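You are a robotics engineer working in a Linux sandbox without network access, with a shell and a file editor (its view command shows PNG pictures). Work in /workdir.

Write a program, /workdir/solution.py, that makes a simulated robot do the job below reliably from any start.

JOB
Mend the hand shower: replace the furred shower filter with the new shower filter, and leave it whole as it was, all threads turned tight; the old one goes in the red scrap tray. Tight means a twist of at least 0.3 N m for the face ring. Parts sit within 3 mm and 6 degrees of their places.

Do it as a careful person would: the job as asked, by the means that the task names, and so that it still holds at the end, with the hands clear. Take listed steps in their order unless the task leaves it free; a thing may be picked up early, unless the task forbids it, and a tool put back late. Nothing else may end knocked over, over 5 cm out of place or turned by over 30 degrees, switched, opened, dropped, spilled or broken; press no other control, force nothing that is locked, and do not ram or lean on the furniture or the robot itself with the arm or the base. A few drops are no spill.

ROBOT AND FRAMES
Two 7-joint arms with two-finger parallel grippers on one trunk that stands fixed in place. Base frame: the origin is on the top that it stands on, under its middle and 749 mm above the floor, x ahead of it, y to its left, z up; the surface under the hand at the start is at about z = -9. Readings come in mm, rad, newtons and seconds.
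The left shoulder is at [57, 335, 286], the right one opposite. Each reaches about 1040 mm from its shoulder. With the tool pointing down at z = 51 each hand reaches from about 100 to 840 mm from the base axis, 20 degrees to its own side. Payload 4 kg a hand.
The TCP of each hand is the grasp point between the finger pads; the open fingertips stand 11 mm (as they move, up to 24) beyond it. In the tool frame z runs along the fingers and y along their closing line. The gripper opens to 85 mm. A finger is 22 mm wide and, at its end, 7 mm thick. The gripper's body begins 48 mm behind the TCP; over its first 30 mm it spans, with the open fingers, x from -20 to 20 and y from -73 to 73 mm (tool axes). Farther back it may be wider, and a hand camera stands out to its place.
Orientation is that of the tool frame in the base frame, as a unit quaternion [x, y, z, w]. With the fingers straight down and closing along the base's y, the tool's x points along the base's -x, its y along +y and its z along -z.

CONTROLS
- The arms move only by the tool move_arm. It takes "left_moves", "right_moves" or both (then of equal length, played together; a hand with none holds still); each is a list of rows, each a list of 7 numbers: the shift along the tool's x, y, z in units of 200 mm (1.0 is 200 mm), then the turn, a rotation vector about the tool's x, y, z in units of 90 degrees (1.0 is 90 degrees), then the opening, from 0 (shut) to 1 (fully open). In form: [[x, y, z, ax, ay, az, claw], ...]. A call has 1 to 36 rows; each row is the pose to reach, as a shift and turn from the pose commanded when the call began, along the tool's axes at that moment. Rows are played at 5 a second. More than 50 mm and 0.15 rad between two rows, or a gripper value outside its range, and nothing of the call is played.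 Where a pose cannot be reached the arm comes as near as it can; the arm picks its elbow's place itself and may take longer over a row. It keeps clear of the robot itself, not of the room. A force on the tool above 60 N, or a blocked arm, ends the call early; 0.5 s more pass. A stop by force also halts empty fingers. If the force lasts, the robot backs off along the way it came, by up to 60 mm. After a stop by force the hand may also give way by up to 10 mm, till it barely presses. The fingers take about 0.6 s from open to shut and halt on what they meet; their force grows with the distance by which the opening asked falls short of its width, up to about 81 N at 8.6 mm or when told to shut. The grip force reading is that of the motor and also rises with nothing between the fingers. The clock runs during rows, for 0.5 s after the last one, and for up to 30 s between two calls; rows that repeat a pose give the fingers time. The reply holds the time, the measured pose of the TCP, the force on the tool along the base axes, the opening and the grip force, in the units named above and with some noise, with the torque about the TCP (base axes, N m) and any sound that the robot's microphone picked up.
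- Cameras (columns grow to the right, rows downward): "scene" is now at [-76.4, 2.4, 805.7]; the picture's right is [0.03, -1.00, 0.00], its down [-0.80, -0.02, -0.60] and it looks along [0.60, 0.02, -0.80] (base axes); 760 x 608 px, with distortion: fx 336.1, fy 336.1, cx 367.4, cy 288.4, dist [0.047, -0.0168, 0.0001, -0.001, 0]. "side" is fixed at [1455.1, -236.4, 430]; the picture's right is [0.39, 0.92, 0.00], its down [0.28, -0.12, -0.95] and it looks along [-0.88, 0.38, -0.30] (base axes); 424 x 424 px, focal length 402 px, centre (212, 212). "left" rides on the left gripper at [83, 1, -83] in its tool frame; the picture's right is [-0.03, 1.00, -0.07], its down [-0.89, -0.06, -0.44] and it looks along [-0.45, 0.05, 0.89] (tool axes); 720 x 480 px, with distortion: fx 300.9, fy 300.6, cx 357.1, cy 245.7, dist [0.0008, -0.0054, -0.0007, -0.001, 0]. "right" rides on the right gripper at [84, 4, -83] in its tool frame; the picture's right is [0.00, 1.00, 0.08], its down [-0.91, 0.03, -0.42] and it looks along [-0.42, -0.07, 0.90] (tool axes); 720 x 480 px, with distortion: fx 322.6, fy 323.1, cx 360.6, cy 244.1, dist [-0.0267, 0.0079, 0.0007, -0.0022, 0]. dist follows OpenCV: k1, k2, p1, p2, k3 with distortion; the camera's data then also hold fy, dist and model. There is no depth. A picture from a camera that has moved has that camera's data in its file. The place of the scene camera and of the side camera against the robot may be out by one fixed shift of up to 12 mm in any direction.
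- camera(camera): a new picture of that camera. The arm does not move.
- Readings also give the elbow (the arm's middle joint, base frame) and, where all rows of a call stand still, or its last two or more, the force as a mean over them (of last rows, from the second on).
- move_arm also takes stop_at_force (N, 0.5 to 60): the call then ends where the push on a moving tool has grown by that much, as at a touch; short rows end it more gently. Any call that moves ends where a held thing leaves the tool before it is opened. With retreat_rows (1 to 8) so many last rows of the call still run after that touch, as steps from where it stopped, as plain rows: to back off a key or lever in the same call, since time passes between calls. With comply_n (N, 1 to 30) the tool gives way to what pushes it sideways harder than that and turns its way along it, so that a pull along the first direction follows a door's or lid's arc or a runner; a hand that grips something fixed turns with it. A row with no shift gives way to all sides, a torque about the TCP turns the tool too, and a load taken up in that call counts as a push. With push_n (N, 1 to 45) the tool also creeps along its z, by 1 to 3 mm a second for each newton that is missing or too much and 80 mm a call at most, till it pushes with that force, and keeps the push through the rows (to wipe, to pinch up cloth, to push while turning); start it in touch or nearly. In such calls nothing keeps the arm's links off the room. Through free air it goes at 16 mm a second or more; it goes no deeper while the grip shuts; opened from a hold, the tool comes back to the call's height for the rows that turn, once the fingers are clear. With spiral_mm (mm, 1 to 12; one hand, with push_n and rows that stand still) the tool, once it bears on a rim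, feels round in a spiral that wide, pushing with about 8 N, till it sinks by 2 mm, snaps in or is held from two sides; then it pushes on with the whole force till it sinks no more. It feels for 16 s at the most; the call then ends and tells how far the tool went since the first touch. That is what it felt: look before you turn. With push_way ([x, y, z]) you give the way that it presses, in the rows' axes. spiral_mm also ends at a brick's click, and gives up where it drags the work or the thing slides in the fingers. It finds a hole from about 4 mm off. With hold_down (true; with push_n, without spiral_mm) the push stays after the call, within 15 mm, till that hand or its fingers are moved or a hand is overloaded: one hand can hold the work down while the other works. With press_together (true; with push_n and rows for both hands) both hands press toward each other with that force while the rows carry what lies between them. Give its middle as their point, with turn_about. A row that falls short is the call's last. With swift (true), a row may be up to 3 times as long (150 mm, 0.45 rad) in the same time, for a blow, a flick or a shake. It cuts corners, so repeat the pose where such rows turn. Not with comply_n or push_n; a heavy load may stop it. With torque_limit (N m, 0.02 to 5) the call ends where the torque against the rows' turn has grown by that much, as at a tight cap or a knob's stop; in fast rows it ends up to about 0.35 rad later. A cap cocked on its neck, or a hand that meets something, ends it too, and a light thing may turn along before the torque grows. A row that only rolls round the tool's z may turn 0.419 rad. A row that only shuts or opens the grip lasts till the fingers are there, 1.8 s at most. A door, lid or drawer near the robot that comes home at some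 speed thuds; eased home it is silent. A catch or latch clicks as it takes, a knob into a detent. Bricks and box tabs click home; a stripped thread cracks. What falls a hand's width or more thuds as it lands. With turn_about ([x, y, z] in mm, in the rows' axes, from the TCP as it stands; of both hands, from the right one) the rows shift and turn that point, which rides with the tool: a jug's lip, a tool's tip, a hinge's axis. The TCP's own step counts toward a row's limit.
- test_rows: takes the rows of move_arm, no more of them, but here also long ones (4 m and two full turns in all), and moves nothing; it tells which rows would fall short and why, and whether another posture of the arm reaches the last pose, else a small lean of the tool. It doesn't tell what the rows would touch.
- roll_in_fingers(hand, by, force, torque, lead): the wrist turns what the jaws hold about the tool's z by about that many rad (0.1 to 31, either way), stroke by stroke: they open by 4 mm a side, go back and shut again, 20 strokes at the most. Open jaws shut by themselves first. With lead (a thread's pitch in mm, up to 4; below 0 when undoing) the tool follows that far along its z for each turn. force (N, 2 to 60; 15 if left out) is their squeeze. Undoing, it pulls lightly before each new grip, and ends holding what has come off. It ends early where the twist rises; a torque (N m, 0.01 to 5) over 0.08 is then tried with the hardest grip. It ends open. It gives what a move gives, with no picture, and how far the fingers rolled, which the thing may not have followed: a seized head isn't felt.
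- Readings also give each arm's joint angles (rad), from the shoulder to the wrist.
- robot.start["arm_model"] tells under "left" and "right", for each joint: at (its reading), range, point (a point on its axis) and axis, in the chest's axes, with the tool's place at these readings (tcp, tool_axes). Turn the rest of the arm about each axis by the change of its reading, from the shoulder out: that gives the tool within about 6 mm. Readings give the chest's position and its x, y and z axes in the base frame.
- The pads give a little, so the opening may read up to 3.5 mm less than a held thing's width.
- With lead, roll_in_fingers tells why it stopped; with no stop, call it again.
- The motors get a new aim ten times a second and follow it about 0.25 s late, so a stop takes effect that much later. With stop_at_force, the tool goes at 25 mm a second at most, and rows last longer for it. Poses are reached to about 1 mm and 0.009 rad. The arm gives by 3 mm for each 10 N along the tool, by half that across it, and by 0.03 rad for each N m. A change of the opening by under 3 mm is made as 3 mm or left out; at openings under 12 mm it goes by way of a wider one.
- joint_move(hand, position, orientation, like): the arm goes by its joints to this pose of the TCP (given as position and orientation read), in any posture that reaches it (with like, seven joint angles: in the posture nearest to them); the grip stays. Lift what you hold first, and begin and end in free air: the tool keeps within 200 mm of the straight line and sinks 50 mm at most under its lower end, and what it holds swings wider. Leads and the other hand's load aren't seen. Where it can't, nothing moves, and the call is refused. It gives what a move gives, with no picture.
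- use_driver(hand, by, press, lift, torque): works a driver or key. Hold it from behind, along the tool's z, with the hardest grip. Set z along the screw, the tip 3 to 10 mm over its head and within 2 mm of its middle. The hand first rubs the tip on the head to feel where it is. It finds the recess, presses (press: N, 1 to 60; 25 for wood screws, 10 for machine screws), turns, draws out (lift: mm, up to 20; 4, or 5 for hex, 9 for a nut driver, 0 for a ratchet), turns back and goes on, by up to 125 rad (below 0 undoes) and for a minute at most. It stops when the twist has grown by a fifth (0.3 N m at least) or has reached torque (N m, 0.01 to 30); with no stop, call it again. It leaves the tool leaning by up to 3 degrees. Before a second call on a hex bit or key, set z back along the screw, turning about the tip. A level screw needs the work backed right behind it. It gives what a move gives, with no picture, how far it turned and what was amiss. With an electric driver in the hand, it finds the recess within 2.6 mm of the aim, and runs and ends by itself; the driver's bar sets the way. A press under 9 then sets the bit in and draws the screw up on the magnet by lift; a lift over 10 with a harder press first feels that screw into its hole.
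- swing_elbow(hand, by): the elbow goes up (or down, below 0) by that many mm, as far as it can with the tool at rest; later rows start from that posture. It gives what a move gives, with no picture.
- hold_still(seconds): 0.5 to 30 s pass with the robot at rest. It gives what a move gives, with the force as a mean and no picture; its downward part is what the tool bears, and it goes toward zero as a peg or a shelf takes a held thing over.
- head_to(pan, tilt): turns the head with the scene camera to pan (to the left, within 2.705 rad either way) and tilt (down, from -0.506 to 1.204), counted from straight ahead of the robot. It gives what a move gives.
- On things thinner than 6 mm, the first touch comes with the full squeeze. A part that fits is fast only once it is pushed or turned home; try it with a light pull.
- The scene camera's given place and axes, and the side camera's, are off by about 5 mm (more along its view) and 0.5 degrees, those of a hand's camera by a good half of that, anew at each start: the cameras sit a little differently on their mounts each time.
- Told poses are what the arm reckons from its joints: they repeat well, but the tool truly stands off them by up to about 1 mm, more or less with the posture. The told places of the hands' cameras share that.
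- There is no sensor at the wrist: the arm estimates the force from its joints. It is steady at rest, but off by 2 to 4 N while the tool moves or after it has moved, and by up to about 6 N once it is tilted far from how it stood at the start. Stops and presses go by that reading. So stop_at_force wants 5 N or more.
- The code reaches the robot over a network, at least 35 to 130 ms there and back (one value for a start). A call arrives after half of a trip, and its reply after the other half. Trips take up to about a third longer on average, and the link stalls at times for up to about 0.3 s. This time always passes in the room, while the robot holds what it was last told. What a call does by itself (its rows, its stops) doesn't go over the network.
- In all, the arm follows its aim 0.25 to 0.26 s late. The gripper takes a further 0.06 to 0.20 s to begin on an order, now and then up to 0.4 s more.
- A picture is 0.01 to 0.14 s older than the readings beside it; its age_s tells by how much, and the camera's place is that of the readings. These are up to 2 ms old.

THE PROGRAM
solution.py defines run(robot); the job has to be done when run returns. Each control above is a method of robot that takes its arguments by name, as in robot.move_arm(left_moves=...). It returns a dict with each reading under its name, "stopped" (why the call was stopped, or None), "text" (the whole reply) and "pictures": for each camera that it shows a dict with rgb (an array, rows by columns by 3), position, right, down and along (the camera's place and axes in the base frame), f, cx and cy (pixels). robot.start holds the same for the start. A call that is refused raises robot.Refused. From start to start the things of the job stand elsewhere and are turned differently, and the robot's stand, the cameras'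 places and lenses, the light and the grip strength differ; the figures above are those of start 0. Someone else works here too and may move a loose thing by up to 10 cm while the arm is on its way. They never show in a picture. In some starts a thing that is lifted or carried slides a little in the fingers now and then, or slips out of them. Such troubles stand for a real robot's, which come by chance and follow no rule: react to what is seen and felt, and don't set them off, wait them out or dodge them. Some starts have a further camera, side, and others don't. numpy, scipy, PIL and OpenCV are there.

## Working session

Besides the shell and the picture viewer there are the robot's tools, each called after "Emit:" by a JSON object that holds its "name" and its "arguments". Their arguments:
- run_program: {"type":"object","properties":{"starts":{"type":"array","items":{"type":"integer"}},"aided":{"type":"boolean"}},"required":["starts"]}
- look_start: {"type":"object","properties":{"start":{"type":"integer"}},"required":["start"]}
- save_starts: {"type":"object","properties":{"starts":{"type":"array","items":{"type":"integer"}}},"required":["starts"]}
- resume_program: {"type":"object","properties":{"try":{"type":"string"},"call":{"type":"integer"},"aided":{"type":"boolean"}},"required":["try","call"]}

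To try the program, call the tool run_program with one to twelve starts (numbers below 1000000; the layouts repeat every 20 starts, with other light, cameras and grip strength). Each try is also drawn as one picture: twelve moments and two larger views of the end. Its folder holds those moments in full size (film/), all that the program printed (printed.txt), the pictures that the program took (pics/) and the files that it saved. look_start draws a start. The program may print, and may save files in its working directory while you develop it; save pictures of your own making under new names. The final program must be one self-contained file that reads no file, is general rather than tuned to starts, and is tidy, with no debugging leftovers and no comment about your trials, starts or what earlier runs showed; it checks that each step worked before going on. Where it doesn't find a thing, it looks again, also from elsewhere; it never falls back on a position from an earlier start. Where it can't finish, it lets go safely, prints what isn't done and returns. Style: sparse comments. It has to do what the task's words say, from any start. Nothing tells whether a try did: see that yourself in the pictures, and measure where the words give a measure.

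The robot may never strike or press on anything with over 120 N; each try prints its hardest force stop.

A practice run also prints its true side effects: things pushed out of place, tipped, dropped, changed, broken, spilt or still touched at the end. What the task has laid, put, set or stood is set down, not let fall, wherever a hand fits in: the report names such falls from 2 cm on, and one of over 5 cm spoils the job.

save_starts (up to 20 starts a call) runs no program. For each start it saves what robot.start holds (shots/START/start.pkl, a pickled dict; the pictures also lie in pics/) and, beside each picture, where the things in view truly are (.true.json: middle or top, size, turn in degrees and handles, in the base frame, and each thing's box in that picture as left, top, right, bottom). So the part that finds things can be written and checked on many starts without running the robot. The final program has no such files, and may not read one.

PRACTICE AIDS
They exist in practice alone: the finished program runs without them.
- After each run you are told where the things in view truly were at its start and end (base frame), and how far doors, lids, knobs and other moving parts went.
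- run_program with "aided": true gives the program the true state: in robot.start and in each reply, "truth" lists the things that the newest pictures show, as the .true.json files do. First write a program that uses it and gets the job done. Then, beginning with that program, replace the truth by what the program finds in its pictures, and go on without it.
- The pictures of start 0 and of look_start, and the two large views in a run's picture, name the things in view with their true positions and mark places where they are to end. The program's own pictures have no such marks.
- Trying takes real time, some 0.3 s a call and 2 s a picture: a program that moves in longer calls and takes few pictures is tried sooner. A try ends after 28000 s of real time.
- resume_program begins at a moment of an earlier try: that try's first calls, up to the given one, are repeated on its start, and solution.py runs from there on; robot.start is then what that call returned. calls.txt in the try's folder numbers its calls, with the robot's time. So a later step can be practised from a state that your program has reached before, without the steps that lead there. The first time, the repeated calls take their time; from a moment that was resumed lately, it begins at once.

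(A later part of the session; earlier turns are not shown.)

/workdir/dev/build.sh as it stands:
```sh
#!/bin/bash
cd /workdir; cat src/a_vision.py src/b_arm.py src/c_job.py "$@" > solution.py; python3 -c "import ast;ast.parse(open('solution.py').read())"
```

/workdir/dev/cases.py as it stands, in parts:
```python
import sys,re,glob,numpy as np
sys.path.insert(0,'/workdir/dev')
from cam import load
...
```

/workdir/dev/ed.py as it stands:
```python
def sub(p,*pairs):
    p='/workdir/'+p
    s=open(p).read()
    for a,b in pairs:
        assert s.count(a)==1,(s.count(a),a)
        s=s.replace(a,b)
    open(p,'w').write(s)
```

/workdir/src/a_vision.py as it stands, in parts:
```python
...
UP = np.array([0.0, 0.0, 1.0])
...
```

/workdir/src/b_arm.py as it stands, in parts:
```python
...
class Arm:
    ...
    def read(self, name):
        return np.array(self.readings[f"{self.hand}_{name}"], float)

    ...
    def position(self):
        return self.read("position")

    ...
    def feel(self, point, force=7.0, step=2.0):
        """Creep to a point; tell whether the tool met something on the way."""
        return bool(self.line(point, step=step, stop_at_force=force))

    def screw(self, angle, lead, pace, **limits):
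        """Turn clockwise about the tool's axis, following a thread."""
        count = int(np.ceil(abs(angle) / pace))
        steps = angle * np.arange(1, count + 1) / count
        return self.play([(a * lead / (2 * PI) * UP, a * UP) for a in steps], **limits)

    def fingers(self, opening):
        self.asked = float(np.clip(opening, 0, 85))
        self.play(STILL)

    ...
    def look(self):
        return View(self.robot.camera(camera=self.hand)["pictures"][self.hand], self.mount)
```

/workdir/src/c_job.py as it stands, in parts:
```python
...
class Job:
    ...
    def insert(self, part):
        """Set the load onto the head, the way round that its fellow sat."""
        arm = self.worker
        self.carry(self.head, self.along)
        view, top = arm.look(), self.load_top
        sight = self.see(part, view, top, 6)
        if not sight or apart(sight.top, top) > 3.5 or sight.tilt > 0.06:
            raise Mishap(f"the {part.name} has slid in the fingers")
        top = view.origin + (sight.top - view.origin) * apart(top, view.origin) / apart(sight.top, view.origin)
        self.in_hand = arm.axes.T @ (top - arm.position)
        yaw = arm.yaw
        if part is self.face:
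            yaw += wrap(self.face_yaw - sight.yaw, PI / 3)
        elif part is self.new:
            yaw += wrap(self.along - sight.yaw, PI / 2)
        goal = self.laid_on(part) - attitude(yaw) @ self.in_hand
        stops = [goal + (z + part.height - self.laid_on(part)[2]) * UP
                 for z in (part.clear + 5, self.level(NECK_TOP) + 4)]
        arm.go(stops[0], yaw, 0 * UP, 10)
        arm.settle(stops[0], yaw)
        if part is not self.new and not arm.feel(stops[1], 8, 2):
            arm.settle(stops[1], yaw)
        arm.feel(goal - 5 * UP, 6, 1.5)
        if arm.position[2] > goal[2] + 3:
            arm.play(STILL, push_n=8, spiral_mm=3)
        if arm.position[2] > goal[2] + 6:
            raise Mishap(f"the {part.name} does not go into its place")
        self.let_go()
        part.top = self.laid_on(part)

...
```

```bash
cd /workdir && grep -n -B3 "T shower repair board\|T hand shower body" runs/017_start23/log.txt | sed 's/ q\[.*\] el\[[^]]*\]//; s/  */ /g' | cut -c1-200 | tail -50; grep -n "^ \{0,5\}[><!] " runs/017_start24/log.txt | awk -F: '{print $2}' | cut -c1-40 | tr -s ' ' | tr '\n' ';' | tail -c 2500
```

```text
223- #116 camera left [329.5, 115.6, 191.2]
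224- T furred shower filter [514, 54, 51, 14, 1]
225: T hand shower body [585, 71, 34, 14, 1]
--
279- T furred shower filter [735, 196, 51, 29, 1]
280- > follow_tray
281- #141 camera left [655.5, 181.3, 164.3]
282: T hand shower body [585, 72, 34, 14, 0]
--
447- #217 move l t325.8 [515.1 55.7 104.0] [13.9 0.0 -0.1] F[1.9 -1.0 -2.1] Tz0.09 op57.2 gf0.4
448- #218 camera left [436.0, 41.1, 191.2]
449- T new shower filter [515, 55, 51, -78, 0]
450: T hand shower body [585, 71, 34, 14, 0]
--
515- T spray face [509, 55, 59, 14, 1]
516- T face ring [509, 55, 54, -176, 1]
517- T furred shower filter [719, 187, 21, 29, 0]
518: T hand shower body [580, 72, 35, 14, 1]
519: T shower repair board [529, 99, 21, 13, 0]
--
530- T new shower filter [509, 56, 51, -78, 0]
531- T spray face [509, 56, 58, 14, 0]
532- T face ring [509, 55, 54, -176, 0]
533: T hand shower body [579, 73, 34, 14, 0]
--
558- T new shower filter [509, 57, 51, -79, 0]
559- T spray face [509, 56, 58, 13, 0]
560- T face ring [509, 56, 53, 6, 0]
561: T hand shower body [579, 73, 34, 13, 0]
--
574- #279 move l t434.8 [510.7 57.3 68.1] [-156.8 0.2 0.2] F[1.9 -0.8 -3.0] Tz0.16 op68.4 gf0.0
575- #280 camera left [585.9, 84.3, 155.2]
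576- T spray face [509, 57, 58, 13, 0]
577: T hand shower body [580, 73, 34, 13, 0]
--
599- #295 camera left [587.1, 84.6, 154.0]
600- T new shower filter [510, 57, 51, -79, 0]
601- T spray face [511, 57, 58, 13, 0]
602: T hand shower body [581, 73, 34, 13, 0]
--
615- #304 move l t479.5 [511.6 57.2 66.8] [134.2 -0.0 -0.1] F[2.1 1.2 -0.8] Tz0.18 op68.4 gf0.0
616- #305 camera left [564.3, -3.7, 154.0]
617- T spray face [510, 57, 58, 14, 0]
618: T hand shower body [581, 74, 34, 13, 0]
--
643- #325 camera left [432.1, 42.2, 182.1]
644- T new shower filter [509, 58, 51, -79, 0]
645- T spray face [510, 57, 58, 13, 0]
646: T hand shower body [580, 73, 34, 13, 0]
647: T shower repair board [529, 100, 21, 13, 0]
[466.7, 45.6, 23.3] y; < locate S([466.7, 45.6, 23.3] yaw 38; > find_head None; < find_head S([545.8, -50.0, 45.9] ya; > locate new filter; > look_over new filter [466.7, 45.6; < look_over S([466.8, 45.5, 23.3] y; < locate S([466.8, 45.5, 23.3] yaw 38; > take new filter S([466.8, 45.5, 23.; > grip_yaw new filter S([466.8, 45.; < grip_yaw -0.11; ! take Mishap the new filter is no ; ! fit Mishap the new filter is no lon; > stand_back; > release_handle; > fit new filter; > locate new filter; > look_over new filter [466.8, 45.5; > release_handle; > look_over new filter [557.8, 32.0; < look_over S([558.5, 30.7, 23.3] y; < locate S([558.5, 30.7, 23.3] yaw 31; > find_head None; < find_head S([546.7, -49.9, 45.9] ya; > locate new filter; > look_over new filter [558.5, 30.7; < look_over S([558.1, 30.3, 23.3] y; < locate S([558.1, 30.3, 23.3] yaw 31; > take new filter S([558.1, 30.3, 23.; > grip_yaw new filter S([558.1, 30.; < grip_yaw -1.29; > insert new filter; > carry [546.7, -49.9, 62.1] -0.04; > let_go; > sits_well new filter; > find_head new filter; < find_head S([548.4, -50.8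, 56.8] ; > press new filter 12 10; < press 0.05; < sits_well True; > fit spray face; > locate spray face; > look_over spray face [386.3, 35.8; < look_over S([386.5, 35.9, 18.9] y; < locate S([386.5, 35.9, 18.9] yaw -1; > find_head new filter; < find_head S([548.2, -50.7, 56.8] ya; > locate spray face; > look_over spray face [386.5, 35.9; < look_over S([386.3, 35.6, 19.1] y; < locate S([386.3, 35.6, 19.1] yaw -1; > take spray face S([386.3, 35.6, 19.; > grip_yaw spray face S([386.3, 35.; < grip_yaw -0.02; > insert spray face; > carry [548.2, -50.7, 62.1] -0.04; > let_go; > sits_well spray face; > look_over spray face [548.2, -50.; < look_over S([548.8, -51.0, 62.1] ; < sits_well True; > fit face ring; > locate face ring; > look_over face ring [436.3, -46.9; < look_over S([436.8, -47.0, 18.6] ; < locate S([436.8, -47.0, 18.6] yaw 0; > find_head spray face; < find_head S([549.1, -50.8, 62.0] ya; > locate face ring; > look_over face ring [436.8, -47.0; < look_over S([436.4, -47.1, 18.6] ; < locate S([436.4, -47.1, 18.6] yaw 0; > take face ring S([436.4, -47.1, 18.; > grip_yaw face ring S([436.4, -47.; < grip_yaw -0.04; > insert face ring; > carry [549.1, -50.8, 62.1] -0.04; > let_go; > sits_well face ring; > find_head spray face; < find_head S([545.2, -49.5, 62.0] ; > screw_on 3.20; > straighten_face; > press face ring 46.52 7; < press -0.08; < sits_well True; > stand_back; > release_handle;
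```

```bash
cd /workdir; awk '/> insert face ring/{p=1} p{print} /> screw_on/{exit}' runs/017_start23/log.txt | sed 's/ q\[.*\] el\[[^]]*\]//; s/^ *//; s/stopped in row \([0-9]*\) ([a-z ]*): \(.\{42\}\).*/STOP \1 \2/' | cut -c1-220 | tail -32; awk '/> insert face ring/{p=1} p{print}' runs/017_start24/log.txt | grep -v '^ *#' | sed 's/^ *//' | cut -c1-70 | grep -v '= see' | tr '\n' ';' | cut -c1-3500
```

```text
#242 move l t353.1 [515.5 54.9 96.5] [14.0 0.2 -0.4] F[3.1 0.9 0.9] Tz0.14 op53.6 gf33.0
#243 move l t354.2 [516.4 55.3 96.3] [13.9 0.3 0.0] F[1.9 0.4 -1.0] Tz0.06 op53.6 gf32.7
#244 move l t355.2 [515.6 55.3 96.2] [13.9 -0.2 0.1] F[2.0 0.6 -1.6] Tz0.1 op53.6 gf32.5
#245 move l t357.9 [516.2 55.4 78.6] [13.9 -0.2 0.1] F[3.1 0.5 -0.8] Tz0.25 op53.6 gf32.9
T face ring [516, 55, 63, -177, 0]
#246 move l t359.7 [515.4 54.5 73.1] [13.9 -0.2 0.1] F[-0.1 0.4 -1.1] Tz0.16 op53.6 gf33.2 STOP 6 the force on the tool changed by as much a
T face ring [515, 54, 57, -177, 0]
#247 move l t377.1 [509.5 54.8 70.1] [14.8 -0.1 0.8] F[1.6 10.1 9.2] Tz0.05 op53.6 gf32.9 the left tool went since the first touch: [-6.0, -0.1, 0.1]
T new shower filter [509, 55, 51, -78, 1]
T spray face [509, 55, 59, 14, 1]
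T face ring [509, 55, 54, -176, 1]
T furred shower filter [719, 187, 21, 29, 0]
T hand shower body [580, 72, 35, 14, 1]
T shower repair board [529, 99, 21, 13, 0]
T red scrap tray [717, 188, 18, -69, 0]
> let_go
#248 move l t379.0 [509.1 55.1 70.2] [14.8 -0.1 0.9] F[2.3 0.7 0.3] Tz0.12 op66.1 gf0.0
#249 move l t380.4 [507.7 49.2 91.0] [13.6 -0.2 -0.0] F[1.4 0.3 -2.3] Tz0.11 op66.1 gf0.0
#250 move l t381.5 [509.0 54.7 95.6] [14.6 -0.0 0.9] F[1.3 -0.2 -2.5] Tz0.17 op66.1 gf0.0
> sits_well face ring
> find_head spray face
#251 move l t382.5 [508.9 54.5 104.4] [14.6 -0.0 0.9] F[1.7 0.6 -3.2] Tz0.02 op66.1 gf0.0
#252 move l t383.6 [516.3 54.7 94.6] [14.3 0.3 0.2] F[1.2 1.5 -0.6] Tz0.11 op66.1 gf0.1
#253 camera left [437.7, 39.3, 182.4]
T new shower filter [509, 56, 51, -78, 0]
T spray face [509, 56, 58, 14, 0]
T face ring [509, 55, 54, -176, 0]
T hand shower body [579, 73, 34, 14, 0]
= see spray face view [515.9, 55.0, 66.9] 20 -> S([509.6, 55.8, 66.6] yaw 14.3 tilt 0.5 sc 1.00)
= head [509.6, 55.8, 66.9]
< find_head S([509.6, 55.8, 66.6] yaw 14.3 tilt 0.5 sc 1.00)
> screw_on 3.20
> insert face ring;> carry [549.1, -50.8, 62.1] -0.04;T face ring [436, -47, 43, 165, 0];T face ring [471, -48, 45, 165, 0];T face ring [472, -48, 79, 166, 0];T face ring [550, -50, 79, 165, 0];T face ring [550, -51, 75, 165, 0];T face ring [549, -50, 57, 165, 0];T face ring [549, -50, 53, 165, 0];T new shower filter [546, -49, 47, 178, 1];T spray face [545, -49, 54, 3, 1];T face ring [546, -49, 50, 165, 1];T hand shower body [618, -52, 30, -2, 1];> let_go;> sits_well face ring;> find_head spray face;T new shower filter [545, -49, 46, 178, 0];T spray face [546, -49, 54, 3, 0];T face ring [546, -49, 49, 165, 0];T furred shower filter [781, 22, 17, 7, 0];T hand shower body [618, -52, 30, -2, 0];T shower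 repair board [577, -13, 17, -2, 0];= head [545.2, -49.5, 62.1];< find_head S([545.2, -49.5, 62.0] yaw 3.1 tilt 0.3 sc 1.00);> screw_on 3.20;> grip_ring -1.55 3.20 20;T face ring [546, -50, 49, -12, 0];> grip_ring -1.55 2.35 20;T new shower filter [545, -49, 46, 177, 0];T spray face [545, -50, 54, 3, 0];T hand shower body [617, -53, 30, -2, 0];T face ring [545, -49, 48, 170, 0];> grip_ring -1.55 1.50 20;T spray face [545, -49, 54, 3, 0];T hand shower body [617, -52, 30, -3, 0];T face ring [545, -49, 47, -8, 0];> grip_ring -1.55 0.65 20;T spray face [545, -50, 54, 3, 0];T face ring [545, -49, 46, 175, 0];> grip_ring -1.55 0.50 20;T spray face [545, -49, 54, 3, 0];T face ring [546, -50, 46, 150, 0];> pull_tight;> grip_ring 0.00 0.00 55;T new shower filter [545, -50, 46, 178, 0];T spray face [545, -50, 54, 3, 0];T hand shower body [618, -52, 30, -2, 0];T face ring [545, -49, 46, 148, 0];T face ring [545, -49, 46, 146, 0];T face ring [545, -49, 46, 144, 0];T face ring [545, -49, 46, 142, 0];T face ring [545, -49, 46, 140, 0];T face ring [545, -49, 46, 138, 0];T face ring [545, -49, 46, 136, 1];T face ring [545, -49, 46, 134, 0];T face ring [545, -49, 46, 132, 0];T face ring [546, -49, 46, 130, 1];T face ring [546, -49, 46, 128, 0];T new shower filter [545, -50, 47, 177, 2];T spray face [545, -50, 54, 2, 2];T face ring [546, -49, 46, 128, 2];T hand shower body [618, -53, 30, -3, 2];< pull_tight False;> grip_ring -1.55 0.50 20;T new shower filter [545, -50, 46, 177, 0];T spray face [545, -50, 54, 3, 0];T face ring [545, -50, 46, 128, 0];T hand shower body [617, -53, 30, -3, 0];T shower repair board [577, -14, 17, -2, 0];T red scrap tray [777, 23, 13, 90, 0];> pull_tight;> grip_ring 0.00 0.00 55;T face ring [546, -49, 46, 129, 0];T hand shower body [618, -52, 30, -3, 0];< pull_tight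 True;> let_go;> straighten_face;> find_head spray face;T new shower filter [545, -49, 46, 177, 0];T spray face [546, -49, 54, 2, 0];T face ring [546, -49, 46, 128, 0];T furred shower filter [781, 21, 17, 7, 0];T hand shower body [618, -53, 30, -3, 0];T shower repair board [577, -14, 17, -3, 0];= head [545.3, -49.5, 62.1];< find_head S([545.3, -49.5, 62.0] yaw 2.5 tilt 0.2 sc 1.00);T spray face [546, -49, 54, -3, 0];> let_go;> screw_on 0.00;> grip_ring -1.55 0.50 20;T new shower filter [545, -51, 47, 178, 0];T spray face [545, -51, 54, -2, 0];> pull_tight;> grip_ring 0.00 0.00 55;T new shower filter [545, -50, 46, 178, 0];T spray face [545, -50, 54, -2, 0];T face ring [545, -50, 46, 128, 0];T hand shower body [617, -53, 30, -2, 0];T new shower filter [547, -49, 46, 177, 0];T spray face [547, -49, 54, -3, 0];T face ring [547, -49, 46, 128, 0];< pull_tight True;> let_go;> find_head spray face;T face ring [546, -49, 46, 128, 0];T hand shower body [618, -53, 30, -3, 0];= he
```

```bash
cd /workdir && cat > /tmp/e.py <<'E'
import sys; sys.path.insert(0,'/workdir/dev')
from ed import sub
sub('src/c_job.py',
('''        arm.feel(goal - 5 * UP, 6, 1.5)
        if arm.position[2] > goal[2] + 3:
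''','''        for force in (6, 10):
            if arm.position[2] > goal[2] + 1.5:
                arm.feel(goal - 5 * UP, force, 1.5)
        if arm.position[2] > goal[2] + 6:
'''))
E
python3 /tmp/e.py && dev/build.sh dev/log.py; grep -l "slipped" runs/*/log.txt; for r in $(grep -l "slipped" runs/*/log.txt); do echo == $r; grep -m1 -B14 "slipped" $r | sed 's/ q\[.*\] el\[[^]]*\]//; s/^ *//' | cut -c1-150; done
```

```text
runs/016_start16/log.txt
runs/016_start17/log.txt
== runs/016_start16/log.txt
#148 move l t225.2 [379.1 144.5 72.2] [13.4 0.3 0.2] F[0.5 0.5 -2.2] Tz-0.01 op27.5 gf39.1
T furred shower filter [379, 145, 47, 29, 1]
> release_handle
#149 move r t226.7 [564.9 104.7 45.8] [-166.4 0.2 -23.1] F[-1.0 0.1 1.6] Tz-0.02 op32.1 gf0.0
#150 move r t228.3 [576.7 54.6 165.7] [-166.4 0.2 -23.1] F[-1.0 -1.2 1.2] Tz-0.17 op32.1 gf0.1
#151 move r t230.1 [524.8 16.1 320.6] [-166.4 0.2 -23.1] F[0.1 0.4 1.3] Tz0.13 op32.1 gf0.2
#152 move r t231.5 [525.2 16.1 318.8] [-166.6 0.0 -0.1] F[-0.8 0.0 1.9] Tz-0.09 op32.1 gf0.0
#153 move r t234.5 [500.9 -400.3 321.8] [-166.4 0.0 -0.1] F[0.6 -0.1 2.1] Tz-0.14 op32.1 gf0.0
#154 move r t235.7 [500.9 -400.4 369.8] [-166.6 0.0 -0.1] F[0.2 -0.5 1.6] Tz-0.07 op32.1 gf0.0
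#155 join r t238.2 [501.0 -400.8 370.2] [-166.7 -0.1 0.1] F[-0.1 0.3 2.4] Tz-0.12 op32.1 gf0.0
> carry [691.1, 218.9, 44.0] 0.24
#156 move l t239.2 [379.1 144.5 72.1] [13.4 0.3 0.2] F[0.5 0.4 -2.2] Tz0.0 op27.5 gf39.4
#157 move l t241.0 [522.1 178.9 71.5] [13.4 0.5 0.1] F[-0.6 0.8 -2.6] Tz0.01 op21.3 gf0.0 stopped in row 7 (left hand): the held thing left the tool; 
T furred shower filter [478, 170, 13, 28, 0]
! carry Mishap the furred filter slipped out of the fingers
== runs/016_start17/log.txt
T furred shower filter [790, -29, 50, 2, 18]
#180 move r t257.3 [782.0 -34.1 75.9] [-13.8 -14.1 10.2] F[-0.1 -0.6 -0.1] Tz0.1 op27.6 gf31.5
T furred shower filter [789, -30, 48, 2, 16]
> follow_tray
#181 camera right [679.9, -20.4, 138.3]
= tray S([788.8, -30.9, 24.1] yaw 177.4 tilt 0.0 sc 0.65)
> lower
#182 move r t260.2 [782.9 -34.4 51.8] [-13.8 -14.1 10.2] F[-1.3 -0.9 1.3] Tz0.04 op27.6 gf31.6 stopped in row 12 (right hand): the force on the tool c
T furred shower filter [789, -31, 24, 2, 16]
> follow_tray
#183 camera right [680.2, -20.7, 114.2]
T red scrap tray [792, -31, 17, 177, 0]
#184 move r t261.8 [781.8 -34.3 134.4] [-14.1 -16.7 11.9] F[-0.7 -2.6 0.7] Tz0.11 op19.2 gf0.0 stopped in row 5 (right hand): the held thing left the 
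T furred shower filter [798, -12, 24, 7, 90]
! follow_tray Mishap the furred filter slipped out of the fingers
```

Emit:
{"name": "run_program", "arguments": {"starts": [40,41,42,43,44,45,46,47,48,49,50,51], "aided": true}}

```text
start 40: the program ran to its end; ended at 374 s after 273 calls; force stops 0; side effects: none; picture: runs/018_start40/film.png
truly, at the start (base frame, mm): new shower filter middle [373.0, 60.0, 9.0], turned 153.0 degrees; spray face middle [515.0, 8.0, 49.0], turned 7.0 degrees; face ring middle [515.0, 8.0, 41.0], turned 7.0 degrees; red scrap tray top [736.0, 142.0, 3.0], turned -30.0 degrees; hand shower body middle [586.0, 17.0, 25.0], turned 7.0 degrees; bin liner roll middle [448.0, 354.0, 76.0], turned 131.0 degrees; shower repair board middle [538.0, 48.0, 12.0], turned 7.0 degrees; shampoo dispenser bottle middle [234.0, -332.0, 56.0], turned -19.0 degrees
truly, at the end (base frame, mm): new shower filter middle [516.0, 8.0, 42.0], turned 100.0 degrees; spray face middle [431.0, 0.0, 15.0], turned 173.0 degrees; face ring middle [435.0, 2.0, 6.0], turned -2.0 degrees; furred shower filter middle [732.0, 143.0, 13.0], turned 22.0 degrees; red scrap tray top [736.0, 142.0, 3.0], turned -30.0 degrees; bin liner roll middle [448.0, 354.0, 76.0], turned 131.0 degrees; shampoo dispenser bottle middle [234.0, -332.0, 56.0], turned -19.0 degrees; hand shower leaflet middle [814.0, 365.0, 124.0], turned 9.0 degrees
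#270 the shower's head is not as it should be
Stopped: the shower's head is not as it should be. Not done: screw the face ring on tight.

start 41: the program ran to its end; ended at 561 s after 382 calls; force stops 0; side effects: none; picture: runs/018_start41/film.png
truly, at the start (base frame, mm): new shower filter middle [473.0, 272.0, 19.0], turned -133.0 degrees; spray face middle [331.0, 182.0, 62.0], turned -122.0 degrees; face ring middle [331.0, 182.0, 53.0], turned -122.0 degrees; red scrap tray top [275.0, -106.0, 12.0], turned 154.0 degrees; hand shower body middle [291.0, 117.0, 36.0], turned -122.0 degrees; shower repair board middle [349.0, 136.0, 23.0], turned -122.0 degrees; red scrap tray middle [275.0, -106.0, 19.0], turned 154.0 degrees; hand shower leaflet middle [458.0, -241.0, 133.0], turned -119.0 degrees; sparkling water bottle middle [641.0, 52.0, 100.0], turned -127.0 degrees
truly, at the end (base frame, mm): new shower filter middle [331.0, 181.0, 54.0], turned -122.0 degrees; spray face middle [330.0, 181.0, 62.0], turned -122.0 degrees; face ring middle [330.0, 181.0, 53.0], turned -19.0 degrees; furred shower filter middle [286.0, -107.0, 23.0], turned -107.0 degrees; red scrap tray top [274.0, -106.0, 12.0], turned 154.0 degrees; hand shower leaflet middle [458.0, -241.0, 133.0], turned -119.0 degrees; hand shower body middle [290.0, 116.0, 36.0], turned -122.0 degrees; shower repair board middle [349.0, 136.0, 23.0], turned -122.0 degrees; sparkling water bottle middle [641.0, 52.0, 100.0], turned -127.0 degrees
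The hand shower is mended.

start 42: the program ran to its end; ended at 505 s after 357 calls; force stops 0; side effects: none; picture: runs/018_start42/film.png
truly, at the start (base frame, mm): new shower filter middle [382.0, 33.0, 11.0], turned 72.0 degrees; spray face middle [485.0, -27.0, 52.0], turned 0.0 degrees; face ring middle [485.0, -27.0, 44.0], turned 0.0 degrees; red scrap tray top [713.0, 63.0, 4.0], turned 122.0 degrees; tonic bottle middle [441.0, 284.0, 68.0], turned 127.0 degrees; hand shower body middle [558.0, -27.0, 28.0], turned 0.0 degrees; shower repair board middle [513.0, 11.0, 15.0], turned 0.0 degrees; red scrap tray middle [713.0, 63.0, 11.0], turned 122.0 degrees
truly, at the end (base frame, mm): new shower filter middle [484.0, -27.0, 45.0], turned 90.0 degrees; spray face middle [485.0, -27.0, 52.0], turned -1.0 degrees; face ring middle [485.0, -27.0, 44.0], turned -68.0 degrees; furred shower filter middle [713.0, 65.0, 15.0], turned 15.0 degrees; red scrap tray top [713.0, 62.0, 4.0], turned 122.0 degrees; tonic bottle middle [441.0, 284.0, 68.0], turned 127.0 degrees; hand shower leaflet middle [806.0, 300.0, 126.0], turned 5.0 degrees
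The hand shower is mended.

start 43: the program ran to its end; ended at 529 s after 380 calls; force stops 0; side effects: none; picture: runs/018_start43/film.png
truly, at the start (base frame, mm): new shower filter middle [506.0, 139.0, 17.0], turned -141.0 degrees; spray face middle [514.0, 55.0, 58.0], turned 14.0 degrees; face ring middle [514.0, 55.0, 50.0], turned 14.0 degrees; red scrap tray top [721.0, 187.0, 11.0], turned -69.0 degrees; hand shower body middle [584.0, 72.0, 34.0], turned 14.0 degrees; china tooth beaker middle [692.0, -154.0, 44.0], turned 14.0 degrees; shower repair board middle [532.0, 98.0, 21.0], turned 14.0 degrees; hand shower leaflet middle [764.0, 448.0, 132.0], turned 11.0 degrees; red scrap tray middle [721.0, 187.0, 18.0], turned -69.0 degrees
truly, at the end (base frame, mm): new shower filter middle [513.0, 54.0, 51.0], turned -168.0 degrees; spray face middle [513.0, 54.0, 58.0], turned 12.0 degrees; face ring middle [513.0, 54.0, 50.0], turned 142.0 degrees; furred shower filter middle [723.0, 187.0, 21.0], turned 29.0 degrees; red scrap tray top [721.0, 187.0, 11.0], turned -69.0 degrees; hand shower leaflet middle [764.0, 448.0, 132.0], turned 11.0 degrees; china tooth beaker middle [692.0, -154.0, 44.0], turned 14.0 degrees; red scrap tray middle [721.0, 187.0, 18.0], turned -69.0 degrees; shower repair board middle [532.0, 97.0, 21.0], turned 14.0 degrees; hand shower body middle [583.0, 71.0, 34.0], turned 13.0 degrees
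The hand shower is mended.

start 44: the program ran to its end; ended at 530 s after 370 calls; force stops 0; side effects: none; picture: runs/018_start44/film.png
truly, at the start (base frame, mm): new shower filter middle [467.0, 46.0, 13.0], turned 131.0 degrees; spray face middle [548.0, -49.0, 54.0], turned -2.0 degrees; face ring middle [548.0, -49.0, 46.0], turned -2.0 degrees; red scrap tray top [778.0, 25.0, 6.0], turned 90.0 degrees; shower repair board middle [578.0, -13.0, 17.0], turned -2.0 degrees; hand shower body middle [620.0, -52.0, 30.0], turned -2.0 degrees
truly, at the end (base frame, mm): new shower filter middle [548.0, -48.0, 47.0], turned 85.0 degrees; spray face middle [548.0, -48.0, 54.0], turned -3.0 degrees; face ring middle [548.0, -49.0, 46.0], turned 129.0 degrees; furred shower filter middle [776.0, 24.0, 17.0], turned 12.0 degrees; red scrap tray top [778.0, 24.0, 6.0], turned 90.0 degrees; wrapped toilet roll middle [843.0, -360.0, 45.0], turned -155.0 degrees
The hand shower is mended.

start 45: the program ran to its end; ended at 577 s after 419 calls; force stops 0; side effects: none; picture: runs/018_start45/film.png
truly, at the start (base frame, mm): new shower filter middle [475.0, 69.0, 15.0], turned 144.0 degrees; spray face middle [535.0, -49.0, 57.0], turned 3.0 degrees; face ring middle [535.0, -49.0, 48.0], turned 3.0 degrees; red scrap tray top [770.0, 35.0, 8.0], turned 18.0 degrees; shampoo dispenser bottle middle [454.0, 277.0, 62.0], turned -162.0 degrees; hand shower body middle [609.0, -46.0, 32.0], turned 3.0 degrees; shower repair board middle [562.0, -9.0, 19.0], turned 3.0 degrees; hand shower leaflet middle [799.0, 279.0, 129.0], turned 4.0 degrees
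truly, at the end (base frame, mm): new shower filter middle [535.0, -49.0, 49.0], turned -175.0 degrees; spray face middle [536.0, -49.0, 57.0], turned 3.0 degrees; face ring middle [536.0, -49.0, 48.0], turned -118.0 degrees; furred shower filter middle [773.0, 32.0, 18.0], turned 16.0 degrees; red scrap tray top [771.0, 35.0, 8.0], turned 18.0 degrees; shampoo dispenser bottle middle [454.0, 277.0, 62.0], turned -162.0 degrees; coffee water tank middle [857.0, -333.0, 91.0], turned -161.0 degrees; hand shower leaflet middle [799.0, 279.0, 129.0], turned 4.0 degrees
The hand shower is mended.

start 46: the program ran to its end; ended at 574 s after 407 calls; force stops 0; side effects: none; picture: runs/018_start46/film.png
truly, at the start (base frame, mm): new shower filter middle [304.0, -11.0, 15.0], turned 150.0 degrees; spray face middle [460.0, -50.0, 59.0], turned -7.0 degrees; face ring middle [460.0, -50.0, 50.0], turned -7.0 degrees; red scrap tray top [752.0, 15.0, 9.0], turned 74.0 degrees; china tooth beaker middle [491.0, 283.0, 42.0], turned 124.0 degrees; bin liner roll middle [229.0, 302.0, 82.0], turned 171.0 degrees; hand shower body middle [536.0, -59.0, 33.0], turned -7.0 degrees; shower repair board middle [494.0, -14.0, 19.0], turned -7.0 degrees; hand shower leaflet middle [801.0, 234.0, 129.0], turned -6.0 degrees
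truly, at the end (base frame, mm): new shower filter middle [461.0, -50.0, 52.0], turned 168.0 degrees; spray face middle [461.0, -50.0, 59.0], turned -7.0 degrees; face ring middle [461.0, -50.0, 50.0], turned 33.0 degrees; furred shower filter middle [755.0, 13.0, 20.0], turned 6.0 degrees; red scrap tray top [753.0, 14.0, 9.0], turned 74.0 degrees; china tooth beaker middle [491.0, 283.0, 42.0], turned 124.0 degrees; bin liner roll middle [229.0, 302.0, 82.0], turned 171.0 degrees
The hand shower is mended.

start 47: the program ran to its end; ended at 657 s after 443 calls; force stops 0; side effects: none; picture: runs/018_start47/film.png
truly, at the start (base frame, mm): new shower filter middle [311.0, 46.0, 9.0], turned -134.0 degrees; spray face middle [471.0, -60.0, 49.0], turned -4.0 degrees; face ring middle [471.0, -60.0, 41.0], turned -4.0 degrees; red scrap tray top [712.0, 0.0, 2.0], turned 38.0 degrees; tonic bottle middle [532.0, 287.0, 66.0], turned 30.0 degrees; hand shower body middle [543.0, -66.0, 25.0], turned -4.0 degrees; shower repair board middle [502.0, -26.0, 12.0], turned -4.0 degrees; red scrap tray middle [712.0, 0.0, 9.0], turned 38.0 degrees
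truly, at the end (base frame, mm): new shower filter middle [470.0, -59.0, 42.0], turned 177.0 degrees; spray face middle [470.0, -60.0, 49.0], turned -125.0 degrees; face ring middle [470.0, -60.0, 41.0], turned -83.0 degrees; furred shower filter middle [714.0, 0.0, 13.0], turned 10.0 degrees; red scrap tray top [712.0, -1.0, 2.0], turned 38.0 degrees; tonic bottle middle [532.0, 287.0, 66.0], turned 30.0 degrees; hand shower body middle [542.0, -66.0, 25.0], turned -5.0 degrees
The hand shower is mended.

start 48: the program ran to its end; ended at 542 s after 395 calls; force stops 0; side effects: none; picture: runs/018_start48/film.png
truly, at the start (base frame, mm): new shower filter middle [486.0, 209.0, 11.0], turned 43.0 degrees; spray face middle [336.0, 196.0, 54.0], turned -122.0 degrees; face ring middle [336.0, 196.0, 45.0], turned -122.0 degrees; red scrap tray top [292.0, -99.0, 4.0], turned 88.0 degrees; hand shower body middle [296.0, 131.0, 28.0], turned -122.0 degrees; red scrap tray middle [292.0, -99.0, 11.0], turned 88.0 degrees; shower repair board middle [354.0, 150.0, 15.0], turned -122.0 degrees; hand shower leaflet middle [462.0, -245.0, 125.0], turned -123.0 degrees; lotion dispenser bottle middle [663.0, 26.0, 53.0], turned 36.0 degrees
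truly, at the end (base frame, mm): new shower filter middle [337.0, 197.0, 46.0], turned 58.0 degrees; spray face middle [337.0, 197.0, 54.0], turned -122.0 degrees; face ring middle [337.0, 197.0, 45.0], turned 32.0 degrees; furred shower filter middle [290.0, -99.0, 15.0], turned -107.0 degrees; red scrap tray top [291.0, -99.0, 4.0], turned 88.0 degrees; hand shower leaflet middle [462.0, -245.0, 125.0], turned -123.0 degrees; hand shower body middle [297.0, 132.0, 28.0], turned -122.0 degrees; shower repair board middle [354.0, 150.0, 15.0], turned -122.0 degrees
#175 the new filter is no longer where it was seen
The hand shower is mended.

start 49: the program ran to its end; ended at 498 s after 351 calls; force stops 0; side effects: none; picture: runs/018_start49/film.png
truly, at the start (base frame, mm): new shower filter middle [442.0, 55.0, 15.0], turned 155.0 degrees; spray face middle [508.0, -66.0, 56.0], turned -8.0 degrees; face ring middle [508.0, -66.0, 48.0], turned -8.0 degrees; red scrap tray top [756.0, -33.0, 9.0], turned -48.0 degrees; china tooth beaker middle [500.0, 268.0, 42.0], turned 146.0 degrees; hand shower body middle [580.0, -76.0, 32.0], turned -8.0 degrees; shower repair board middle [541.0, -33.0, 19.0], turned -8.0 degrees
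truly, at the end (base frame, mm): new shower filter middle [507.0, -66.0, 49.0], turned 172.0 degrees; spray face middle [507.0, -65.0, 56.0], turned -9.0 degrees; face ring middle [507.0, -66.0, 48.0], turned -80.0 degrees; furred shower filter middle [757.0, -34.0, 19.0], turned 9.0 degrees; red scrap tray top [756.0, -33.0, 9.0], turned -48.0 degrees; china tooth beaker middle [500.0, 268.0, 42.0], turned 146.0 degrees; hand shower body middle [579.0, -76.0, 32.0], turned -8.0 degrees
#245 the fingers do not get down beside the face ring
The hand shower is mended.

start 50: the program ran to its end; ended at 535 s after 349 calls; force stops 0; side effects: none; picture: runs/018_start50/film.png
truly, at the start (base frame, mm): new shower filter middle [387.0, 66.0, 11.0], turned 70.0 degrees; spray face middle [516.0, 26.0, 54.0], turned 11.0 degrees; face ring middle [516.0, 26.0, 45.0], turned 11.0 degrees; red scrap tray top [742.0, 182.0, 4.0], turned -25.0 degrees; hand shower body middle [591.0, 40.0, 28.0], turned 11.0 degrees; shower repair board middle [538.0, 71.0, 14.0], turned 11.0 degrees; hand shower leaflet middle [768.0, 399.0, 124.0], turned 12.0 degrees; red scrap tray middle [742.0, 182.0, 10.0], turned -25.0 degrees
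truly, at the end (base frame, mm): new shower filter middle [517.0, 26.0, 46.0], turned 100.0 degrees; spray face middle [518.0, 25.0, 54.0], turned 10.0 degrees; face ring middle [518.0, 26.0, 45.0], turned 53.0 degrees; furred shower filter middle [744.0, 172.0, 14.0], turned 25.0 degrees; red scrap tray top [742.0, 182.0, 4.0], turned -25.0 degrees; hand shower leaflet middle [768.0, 399.0, 124.0], turned 12.0 degrees
The hand shower is mended.

start 51: the program ran to its end; ended at 536 s after 381 calls; force stops 0; side effects: none; picture: runs/018_start51/film.png
truly, at the start (base frame, mm): new shower filter middle [438.0, 131.0, 11.0], turned 41.0 degrees; spray face middle [448.0, 62.0, 51.0], turned 8.0 degrees; face ring middle [448.0, 62.0, 43.0], turned 8.0 degrees; red scrap tray top [675.0, 164.0, 5.0], turned 67.0 degrees; hand shower body middle [518.0, 72.0, 27.0], turned 8.0 degrees; hand shower leaflet middle [734.0, 436.0, 126.0], turned 7.0 degrees; shower repair board middle [470.0, 103.0, 15.0], turned 8.0 degrees; red scrap tray middle [675.0, 164.0, 12.0], turned 67.0 degrees
truly, at the end (base frame, mm): new shower filter middle [448.0, 63.0, 44.0], turned -81.0 degrees; spray face middle [448.0, 63.0, 51.0], turned 7.0 degrees; face ring middle [448.0, 62.0, 43.0], turned 121.0 degrees; furred shower filter middle [676.0, 165.0, 15.0], turned 23.0 degrees; red scrap tray top [675.0, 163.0, 5.0], turned 67.0 degrees; hand shower leaflet middle [734.0, 436.0, 126.0], turned 7.0 degrees
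The hand shower is mended.
```

```bash
cd /workdir && awk '/> fit face ring/{p=1} p{print}' runs/018_start40/log.txt | sed 's/ q\[.*\] el\[[^]]*\]//; s/^ *//; s/stopped in row \([0-9]*\) ([a-z ]*): \(.\{22\}\).*/STOP \1 \2/' | cut -c1-150 | head -70
```

```text
> fit face ring
> locate face ring
> look_over face ring [408.8, -21.4, 15.0]
#238 move l t332.6 [408.7 -21.0 94.8] [7.1 -0.1 0.1] F[0.7 0.1 0.8] Tz0.03 op67.2 gf0.0
#239 camera left [328.0, -25.9, 182.2]
= see face ring view [408.8, -21.4, 15.0] 25 -> S([408.6, -21.3, 15.0] yaw 0.0 tilt 0.0 sc 0.80)
< look_over S([408.6, -21.3, 15.0] yaw 0.0 tilt 0.0 sc 0.80)
< locate S([408.6, -21.3, 15.0] yaw 0.0 tilt 0.0 sc 0.80)
> find_head spray face
#240 move l t334.0 [516.2 6.0 85.9] [7.1 -0.0 0.1] F[0.2 0.0 1.7] Tz-0.06 op67.2 gf0.0
#241 camera left [435.6, 1.3, 173.8]
= see spray face view [515.3, 6.1, 57.7] 20 -> S([515.7, 6.5, 57.7] yaw 7.4 tilt 0.4 sc 1.00)
= head [515.7, 6.5, 57.7]
< find_head S([515.7, 6.5, 57.7] yaw 7.4 tilt 0.4 sc 1.00)
> locate face ring
> look_over face ring [408.6, -21.3, 15.0]
#242 move l t335.2 [516.0 5.2 96.2] [7.1 -0.1 0.1] F[0.0 0.0 -0.8] Tz0.04 op67.2 gf0.0
#243 move l t336.6 [408.5 -20.6 95.6] [7.1 0.1 0.0] F[1.2 -0.6 1.1] Tz-0.09 op67.2 gf0.1
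#244 camera left [327.9, -25.0, 183.0]
= see face ring view [408.6, -21.3, 15.0] 25 -> S([408.7, -21.2, 15.0] yaw 0.0 tilt 0.0 sc 0.79)
< look_over S([408.7, -21.2, 15.0] yaw 0.0 tilt 0.0 sc 0.79)
< locate S([408.7, -21.2, 15.0] yaw 0.0 tilt 0.0 sc 0.79)
> take face ring S([408.7, -21.2, 15.0] yaw 0.0 tilt 0.0 sc 0.79)
> grip_yaw face ring S([408.7, -21.2, 15.0] yaw 0.0 tilt 0.0 sc 0.79)
< grip_yaw 0.12
#245 move l t337.6 [408.6 -21.6 95.3] [7.1 0.2 -0.1] F[0.5 -0.2 1.0] Tz-0.05 op67.2 gf0.0
#246 move l t341.3 [409.0 -21.4 23.2] [7.1 0.2 0.0] F[-0.1 -0.4 0.5] Tz0.06 op67.2 gf0.1
#247 camera left [328.8, -25.5, 111.2]
= see face ring view [408.7, -21.2, 15.0] 5 -> S([408.7, -21.3, 15.0] yaw 0.0 tilt 0.0 sc 0.75)
#248 move l t342.9 [409.0 -21.4 23.6] [7.1 0.0 -0.5] F[0.1 -1.1 0.8] Tz0.05 op52.8 gf39.5
#249 camera left [328.0, -24.8, 111.3]
= see face ring view [408.7, -21.3, 15.0] 5 -> S([408.6, -21.4, 15.0] yaw 0.0 tilt 0.0 sc 0.76)
#250 move l t344.3 [408.9 -21.1 29.5] [7.1 0.0 -0.5] F[0.2 -0.6 0.0] Tz-0.04 op52.8 gf39.9
T face ring [410, -20, 13, 176, 0]
> insert face ring
> carry [515.7, 6.5, 57.7] 0.12
#251 move l t345.6 [409.4 -21.6 58.2] [7.1 0.1 -0.2] F[2.0 -0.1 0.2] Tz-0.07 op52.8 gf39.4
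T face ring [410, -21, 41, 176, 0]
#252 move l t346.8 [441.1 -12.0 57.4] [7.1 -0.2 -0.0] F[0.1 -1.0 0.3] Tz0.05 op52.8 gf39.9
T face ring [442, -11, 40, 176, 1]
#253 move l t347.9 [441.5 -13.2 92.1] [7.2 -0.3 -0.1] F[-0.5 -0.4 0.1] Tz0.03 op52.8 gf40.1
T face ring [443, -13, 75, 176, 1]
#254 move l t349.5 [515.9 6.0 90.6] [7.0 0.1 0.2] F[0.4 -1.3 0.0] Tz0.07 op52.8 gf40.0
T face ring [517, 7, 74, 176, 1]
#255 camera left [435.4, 1.4, 178.5]
T face ring [517, 7, 73, 176, 1]
= see face ring view [515.5, 6.1, 82.0] 6 -> S([515.4, 6.1, 82.0] yaw 0.0 tilt 0.0 sc 0.65)
#256 move l t350.5 [516.2 6.2 87.8] [7.0 0.2 0.2] F[0.0 -1.7 0.2] Tz0.07 op52.8 gf39.8
T face ring [517, 7, 70, 176, 1]
#257 move l t351.4 [516.7 7.3 87.3] [7.0 0.0 -0.3] F[-0.3 -1.5 -0.3] Tz0.11 op52.8 gf39.7
#258 move l t352.4 [516.2 6.1 87.1] [7.0 0.0 -0.3] F[0.0 -1.2 0.3] Tz0.06 op52.8 gf39.9
#259 move l t355.1 [515.9 6.6 70.0] [7.0 0.0 -0.3] F[0.1 -1.1 0.5] Tz0.03 op52.8 gf39.7
T face ring [517, 8, 53, 176, 0]
#260 move l t357.0 [516.5 6.8 66.6] [7.0 0.1 -0.3] F[0.3 -0.9 0.0] Tz0.1 op52.8 gf39.7 STOP 7 the force on the tool 
T face ring [518, 7, 49, 176, 0]
#261 move l t358.7 [516.5 6.8 66.6] [7.0 0.0 -0.3] F[0.9 -0.8 -0.4] Tz0.1 op52.8 gf39.4 STOP 6 the force on the tool 
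> let_go
#262 move l t360.1 [516.3 7.3 66.4] [7.0 0.0 -0.3] F[0.8 -0.9 -0.5] Tz0.08 op65.1 gf0.0
T spray face [431, 0, 15, 173, 149]
T face ring [435, 2, 6, -2, 180]
#263 move l t361.4 [515.9 7.3 91.5] [7.0 0.0 -0.3] F[0.4 0.9 -1.3] Tz-0.06 op65.1 gf0.1
> sits_well face ring
> find_head spray face
#264 move l t362.4 [515.7 7.6 95.0] [7.0 0.0 -0.3] F[0.7 0.7 -0.9] Tz0.03 op65.1 gf0.1
#265 move l t363.3 [515.5 6.5 85.7] [7.0 0.2 0.2] F[0.1 0.3 0.1] Tz0.07 op65.1 gf0.0
#266 camera left [435.3, 1.8, 173.6]
T new shower filter [516, 8, 42, 100, 0]
T hand shower body [587, 17, 25, 7, 0]
= see spray face view [515.7, 6.5, 57.7] 20 -> None
#267 move l t365.1 [516.0 6.3 86.1] [41.3 -0.1 -0.0] F[1.7 0.0 0.3] Tz-0.01 op65.1 gf0.1
```

```bash
cd /workdir && cat > dev/ins.py <<'E'
import sys,re,glob,numpy as np
part=sys.argv[2] if len(sys.argv)>2 else 'face ring'
SEAT={'face ring':52.3,'spray face':60.8,'new filter':55.4}[part]
for r in sorted(glob.glob(f'/workdir/runs/{sys.argv[1]}_*')):
    L=open(r+'/log.txt').read()
    m=re.findall(r'= calibrate (\[.*?\]) (\[.*?\]) (\S+) (\S+)',L)[-1]; head=eval(m[1]); sc=float(m[3])
    loose=head[2]-(60.8-SEAT)*sc+(3.2 if part=='face ring' else 0)
    for seg in re.findall(r'> insert '+part+r'\n(.*?)(?:> screw_on|< sits_well|! insert)',L,re.S):
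        pre,_,post=seg.partition('= see')
        mv=lambda s:[(np.array(list(map(float,a.split()))),b) for a,b in re.findall(r'#\d+ move \w t\S+ \[(.*?)\](.*)',s)]
        if not post: continue
        tcp=mv(pre)[-1][0]; top=eval(re.search(r'view (\[.*?\])',post)[1]); gz=loose+tcp[2]-top[2]
        a,_,b=post.partition('> let_go')
        ms=mv(a); out=[]
        for p,t in ms:
            if p[2]-gz<12: out.append(('S' if 'went since' in t else '!' if 'stopped' in t else '')+f'{p[2]-gz:.1f}'+(str(np.round(p-ms[-1][0],1)[:2].tolist()).replace(' ','') if 'stopped' in t else ''))
        print(r[-11:],' '.join(out),'|',*re.findall(r'T (?:spray face|shower repair board) (\[.*\])',post)[-2:], re.findall(r'see spray face.*yaw (\S+ tilt \S+)',b)[:1], 'yaw0',m[2])
E
python3 dev/ins.py '01[4678]' | sed 's/\[0.0,0.0\]//g; s/, /,/g'
```

```text
/014_start0 !3.7 | [514,8,49,8,0] ['7.9 tilt 0.1'] yaw0 6.99
014_start11 !0.6 | [447,60,51,8,0] ['8.5 tilt 0.2'] yaw0 8.47
014_start12 !4.9 | [] yaw0 7.46
014_start12  | [] yaw0 7.46
014_start12 !5.0 | [550,43,54,-3,0] ['-3.7 tilt 0.1'] yaw0 7.46
014_start13 !4.2 | [470,-95,58,-17,0] ['-16.6 tilt 0.3'] yaw0 -12.00
014_start14 !5.0 | [501,-154,55,-28,0] ['-28.5 tilt 0.3'] yaw0 -11.21
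/014_start6 !4.8 | [] yaw0 -6.42
/014_start6 !1.5 | [459,-51,59,-6,0] ['-6.0 tilt 0.3'] yaw0 -6.42
/014_start8 !1.0 | [338,197,54,-121,0] ['-1.1 tilt 0.3'] yaw0 -1.78
/014_start9 !4.5 | [507,-65,56,-1,0] ['-0.8 tilt 0.2'] yaw0 -7.37
016_start15 !0.8 | [420,2,54,9,0] ['9.0 tilt 0.2'] yaw0 10.30
016_start16 !1.2 | [468,89,56,14,2] [467,89,56,14,2] ['16.1 tilt 1.6'] yaw0 13.53
016_start18 !-0.3 | [443,35,52,9,0] ['9.5 tilt 0.3'] yaw0 9.73
016_start19 !1.2 | [440,16,55,12,0] ['12.1 tilt 0.1'] yaw0 12.20
/016_start2 !7.3[3.0,-0.7] S0.0 | [483,-27,52,0,0] ['-0.5 tilt 0.4'] yaw0 -0.06
/016_start3 !4.0[3.4,-0.7] S0.7 | [533,98,21,14,0] [513,54,61,14,2] ['19.7 tilt 2.5'] yaw0 13.51
/016_start6 !1.4[0.5,0.1] S1.3 | [458,-51,59,-7,0] ['-7.0 tilt 0.2'] yaw0 -6.63
017_start17 7.9 8.1 !-3.3 | ['-13.4 tilt 0.1'] yaw0 -12.46
017_start20 8.4 !3.5[1.6,-1.6] S-0.4 | [514,8,49,7,0] ['6.7 tilt 0.2'] yaw0 7.17
017_start21 9.6 !0.3 | [333,184,62,-122,0] ['-1.6 tilt 0.1'] yaw0 -1.71
017_start22 9.2 !3.3 | [486,-27,52,0,0] ['0.2 tilt 0.1'] yaw0 0.43
017_start23 9.0 !3.5[5.9,-0.3] S0.5 | [529,99,21,13,0] [509,56,58,14,0] ['14.3 tilt 0.5'] yaw0 13.97
017_start24 8.4 !4.5[3.5,-0.8] S0.5 | [546,-49,54,3,0] [577,-13,17,-2,0] ['3.1 tilt 0.3'] yaw0 -2.22
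017_start25 8.2 !0.4 | [534,-51,57,3,0] ['3.1 tilt 0.4'] yaw0 2.51
017_start27 9.4 !4.9[-2.3,-1.2] S1.1 | [471,-61,49,-5,0] ['-4.4 tilt 0.2'] yaw0 -4.31
018_start41 9.5 !0.9 | [331,182,62,-121,0] ['-1.6 tilt 0.3'] yaw0 -1.91
018_start42 9.7 8.8 9.0 9.2 10.1 !-0.2 | ['0.0 tilt 0.1'] yaw0 0.26
018_start43 9.5 !3.9[0.7,-1.0] !0.5 | [512,54,58,12,0] ['12.0 tilt 0.1'] yaw0 13.58
018_start44 9.1 -3.7 | [547,-49,54,-3,0] ['-3.3 tilt 0.3'] yaw0 -2.83
018_start45 8.9 8.8 9.5 !4.3[0.1,-0.4] 0.0 | [536,-49,57,10,0] ['10.2 tilt 0.4'] yaw0 2.38
018_start46 9.7 10.5 9.3 10.3 10.5 !4.9[-0.4,0.3] !4.7 | [461,-49,59,-2,0] ['-2.1 tilt 0.2'] yaw0 -6.65
018_start47 9.1 !4.2[0.4,0.1] !3.9 | [469,-62,49,4,0] ['3.8 tilt 0.3'] yaw0 -4.52
018_start48 9.6 9.8 9.7 9.4 9.4 !0.4 | [336,197,54,-122,0] ['-2.1 tilt 0.1'] yaw0 -1.80
018_start49 8.1 8.2 9.5 9.4 !-0.5 | ['-8.1 tilt 0.4'] yaw0 -7.77
018_start50 9.3 !3.9[-0.1,0.3] !4.1 | [516,25,54,11,0] ['10.8 tilt 0.2'] yaw0 10.58
018_start51 8.8 !0.4 | ['7.6 tilt 0.2'] yaw0 8.12
```

```bash
cd /workdir && for r in 018_start40 018_start46 018_start47 018_start50 014_start0 014_start13 014_start14 014_start9 017_start22 017_start27 017_start24 016_start2; do echo -n "$r: "; awk '/> insert face ring/{p=1} p&&/stopped/{print $1; exit}' runs/$r/log.txt; done
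cat > dev/x2.py <<'E'

def run(robot):
    job = Job(robot)
    arm = max(job.arms, key=lambda a: float(a.read("gripper_force")))
    arm.asked = arm.opening - 4.2
    start = arm.position
    def tell(s): print(s, np.round(arm.position - start, 1).tolist(), arm.read('ft_force').tolist(), arm.readings['stopped'] and arm.readings['stopped'][:40], _ST['truth'].get('spray face'), _ST['truth'].get('face ring'))
    arm.look(); tell('start')
    for a in (-0.3, -0.3, 0.3, 0.3):
        arm.screw(a, 0.0, 0.03, push_n=6)
        arm.look(); tell(a)
    arm.fingers(arm.opening + 12)
    arm.look(); tell('open')
E
dev/build.sh dev/x2.py dev/log.py
```

```text
018_start40: #260
018_start46: #262
018_start47: #271
018_start50: #261
014_start0: #271
014_start13: #271
014_start14: #266
014_start9: #260
017_start22: #262
017_start27: #268
017_start24: #280
016_start2: #253
```

Emit:
{"name": "resume_program", "arguments": {"try": "018_start40", "call": 260, "aided": true}}

```text
start 40: the program ran to its end; ended at 370 s after 11 calls; force stops 0; side effects: the hand isn't clear of wj shower ring; picture: runs/019_start40/film.png
truly, at the start (base frame, mm): new shower filter middle [373.0, 60.0, 9.0], turned 153.0 degrees; spray face middle [515.0, 8.0, 49.0], turned 7.0 degrees; face ring middle [515.0, 8.0, 41.0], turned 7.0 degrees; red scrap tray top [736.0, 142.0, 3.0], turned -30.0 degrees; hand shower body middle [586.0, 17.0, 25.0], turned 7.0 degrees; bin liner roll middle [448.0, 354.0, 76.0], turned 131.0 degrees; shower repair board middle [538.0, 48.0, 12.0], turned 7.0 degrees; shampoo dispenser bottle middle [234.0, -332.0, 56.0], turned -19.0 degrees
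truly, at the end (base frame, mm): new shower filter middle [517.0, 7.0, 42.0], turned 101.0 degrees; spray face middle [516.0, 8.0, 49.0], turned 7.0 degrees; face ring middle [516.0, 8.0, 44.0], turned 163.0 degrees; furred shower filter middle [732.0, 143.0, 13.0], turned 22.0 degrees; red scrap tray top [736.0, 142.0, 3.0], turned -30.0 degrees; hand shower body middle [587.0, 17.0, 25.0], turned 7.0 degrees; shower repair board middle [539.0, 48.0, 12.0], turned 7.0 degrees; red scrap tray middle [736.0, 142.0, 10.0], turned -30.0 degrees; bin liner roll middle [448.0, 354.0, 76.0], turned 131.0 degrees; shampoo dispenser bottle middle [234.0, -332.0, 56.0], turned -19.0 degrees
start [0.0, 0.0, 0.0] [0.3, -0.9, 0.0] stopped in row 7 (left hand): the force  [517.   7.  49.   7.   0.] [518.   7.  49. 176.   0.]
-0.3 [-1.2, 0.2, -1.2] [-1.2, 1.2, 4.9] None [517.   8.  49.   8.   0.] [ 516.    8.   48. -167.    1.]
-0.3 [0.2, 1.1, -5.6] [-0.6, 3.6, 4.9] None [516.   8.  49.   7.   0.] [ 516.    8.   44. -165.    0.]
0.3 [0.2, 1.0, -5.7] [-0.6, 1.3, 7.3] None [516.   8.  49.   7.   0.] [ 516.    8.   44. -180.    0.]
0.3 [0.2, 0.8, -5.8] [-0.3, 3.4, 7.5] None [516.   8.  49.   7.   0.] [516.   8.  44. 163.   0.]
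open [0.3, 0.9, -5.8] [0.9, 1.5, 1.2] None [516.   8.  49.   7.   0.] [516.   8.  44. 163.   0.]
```

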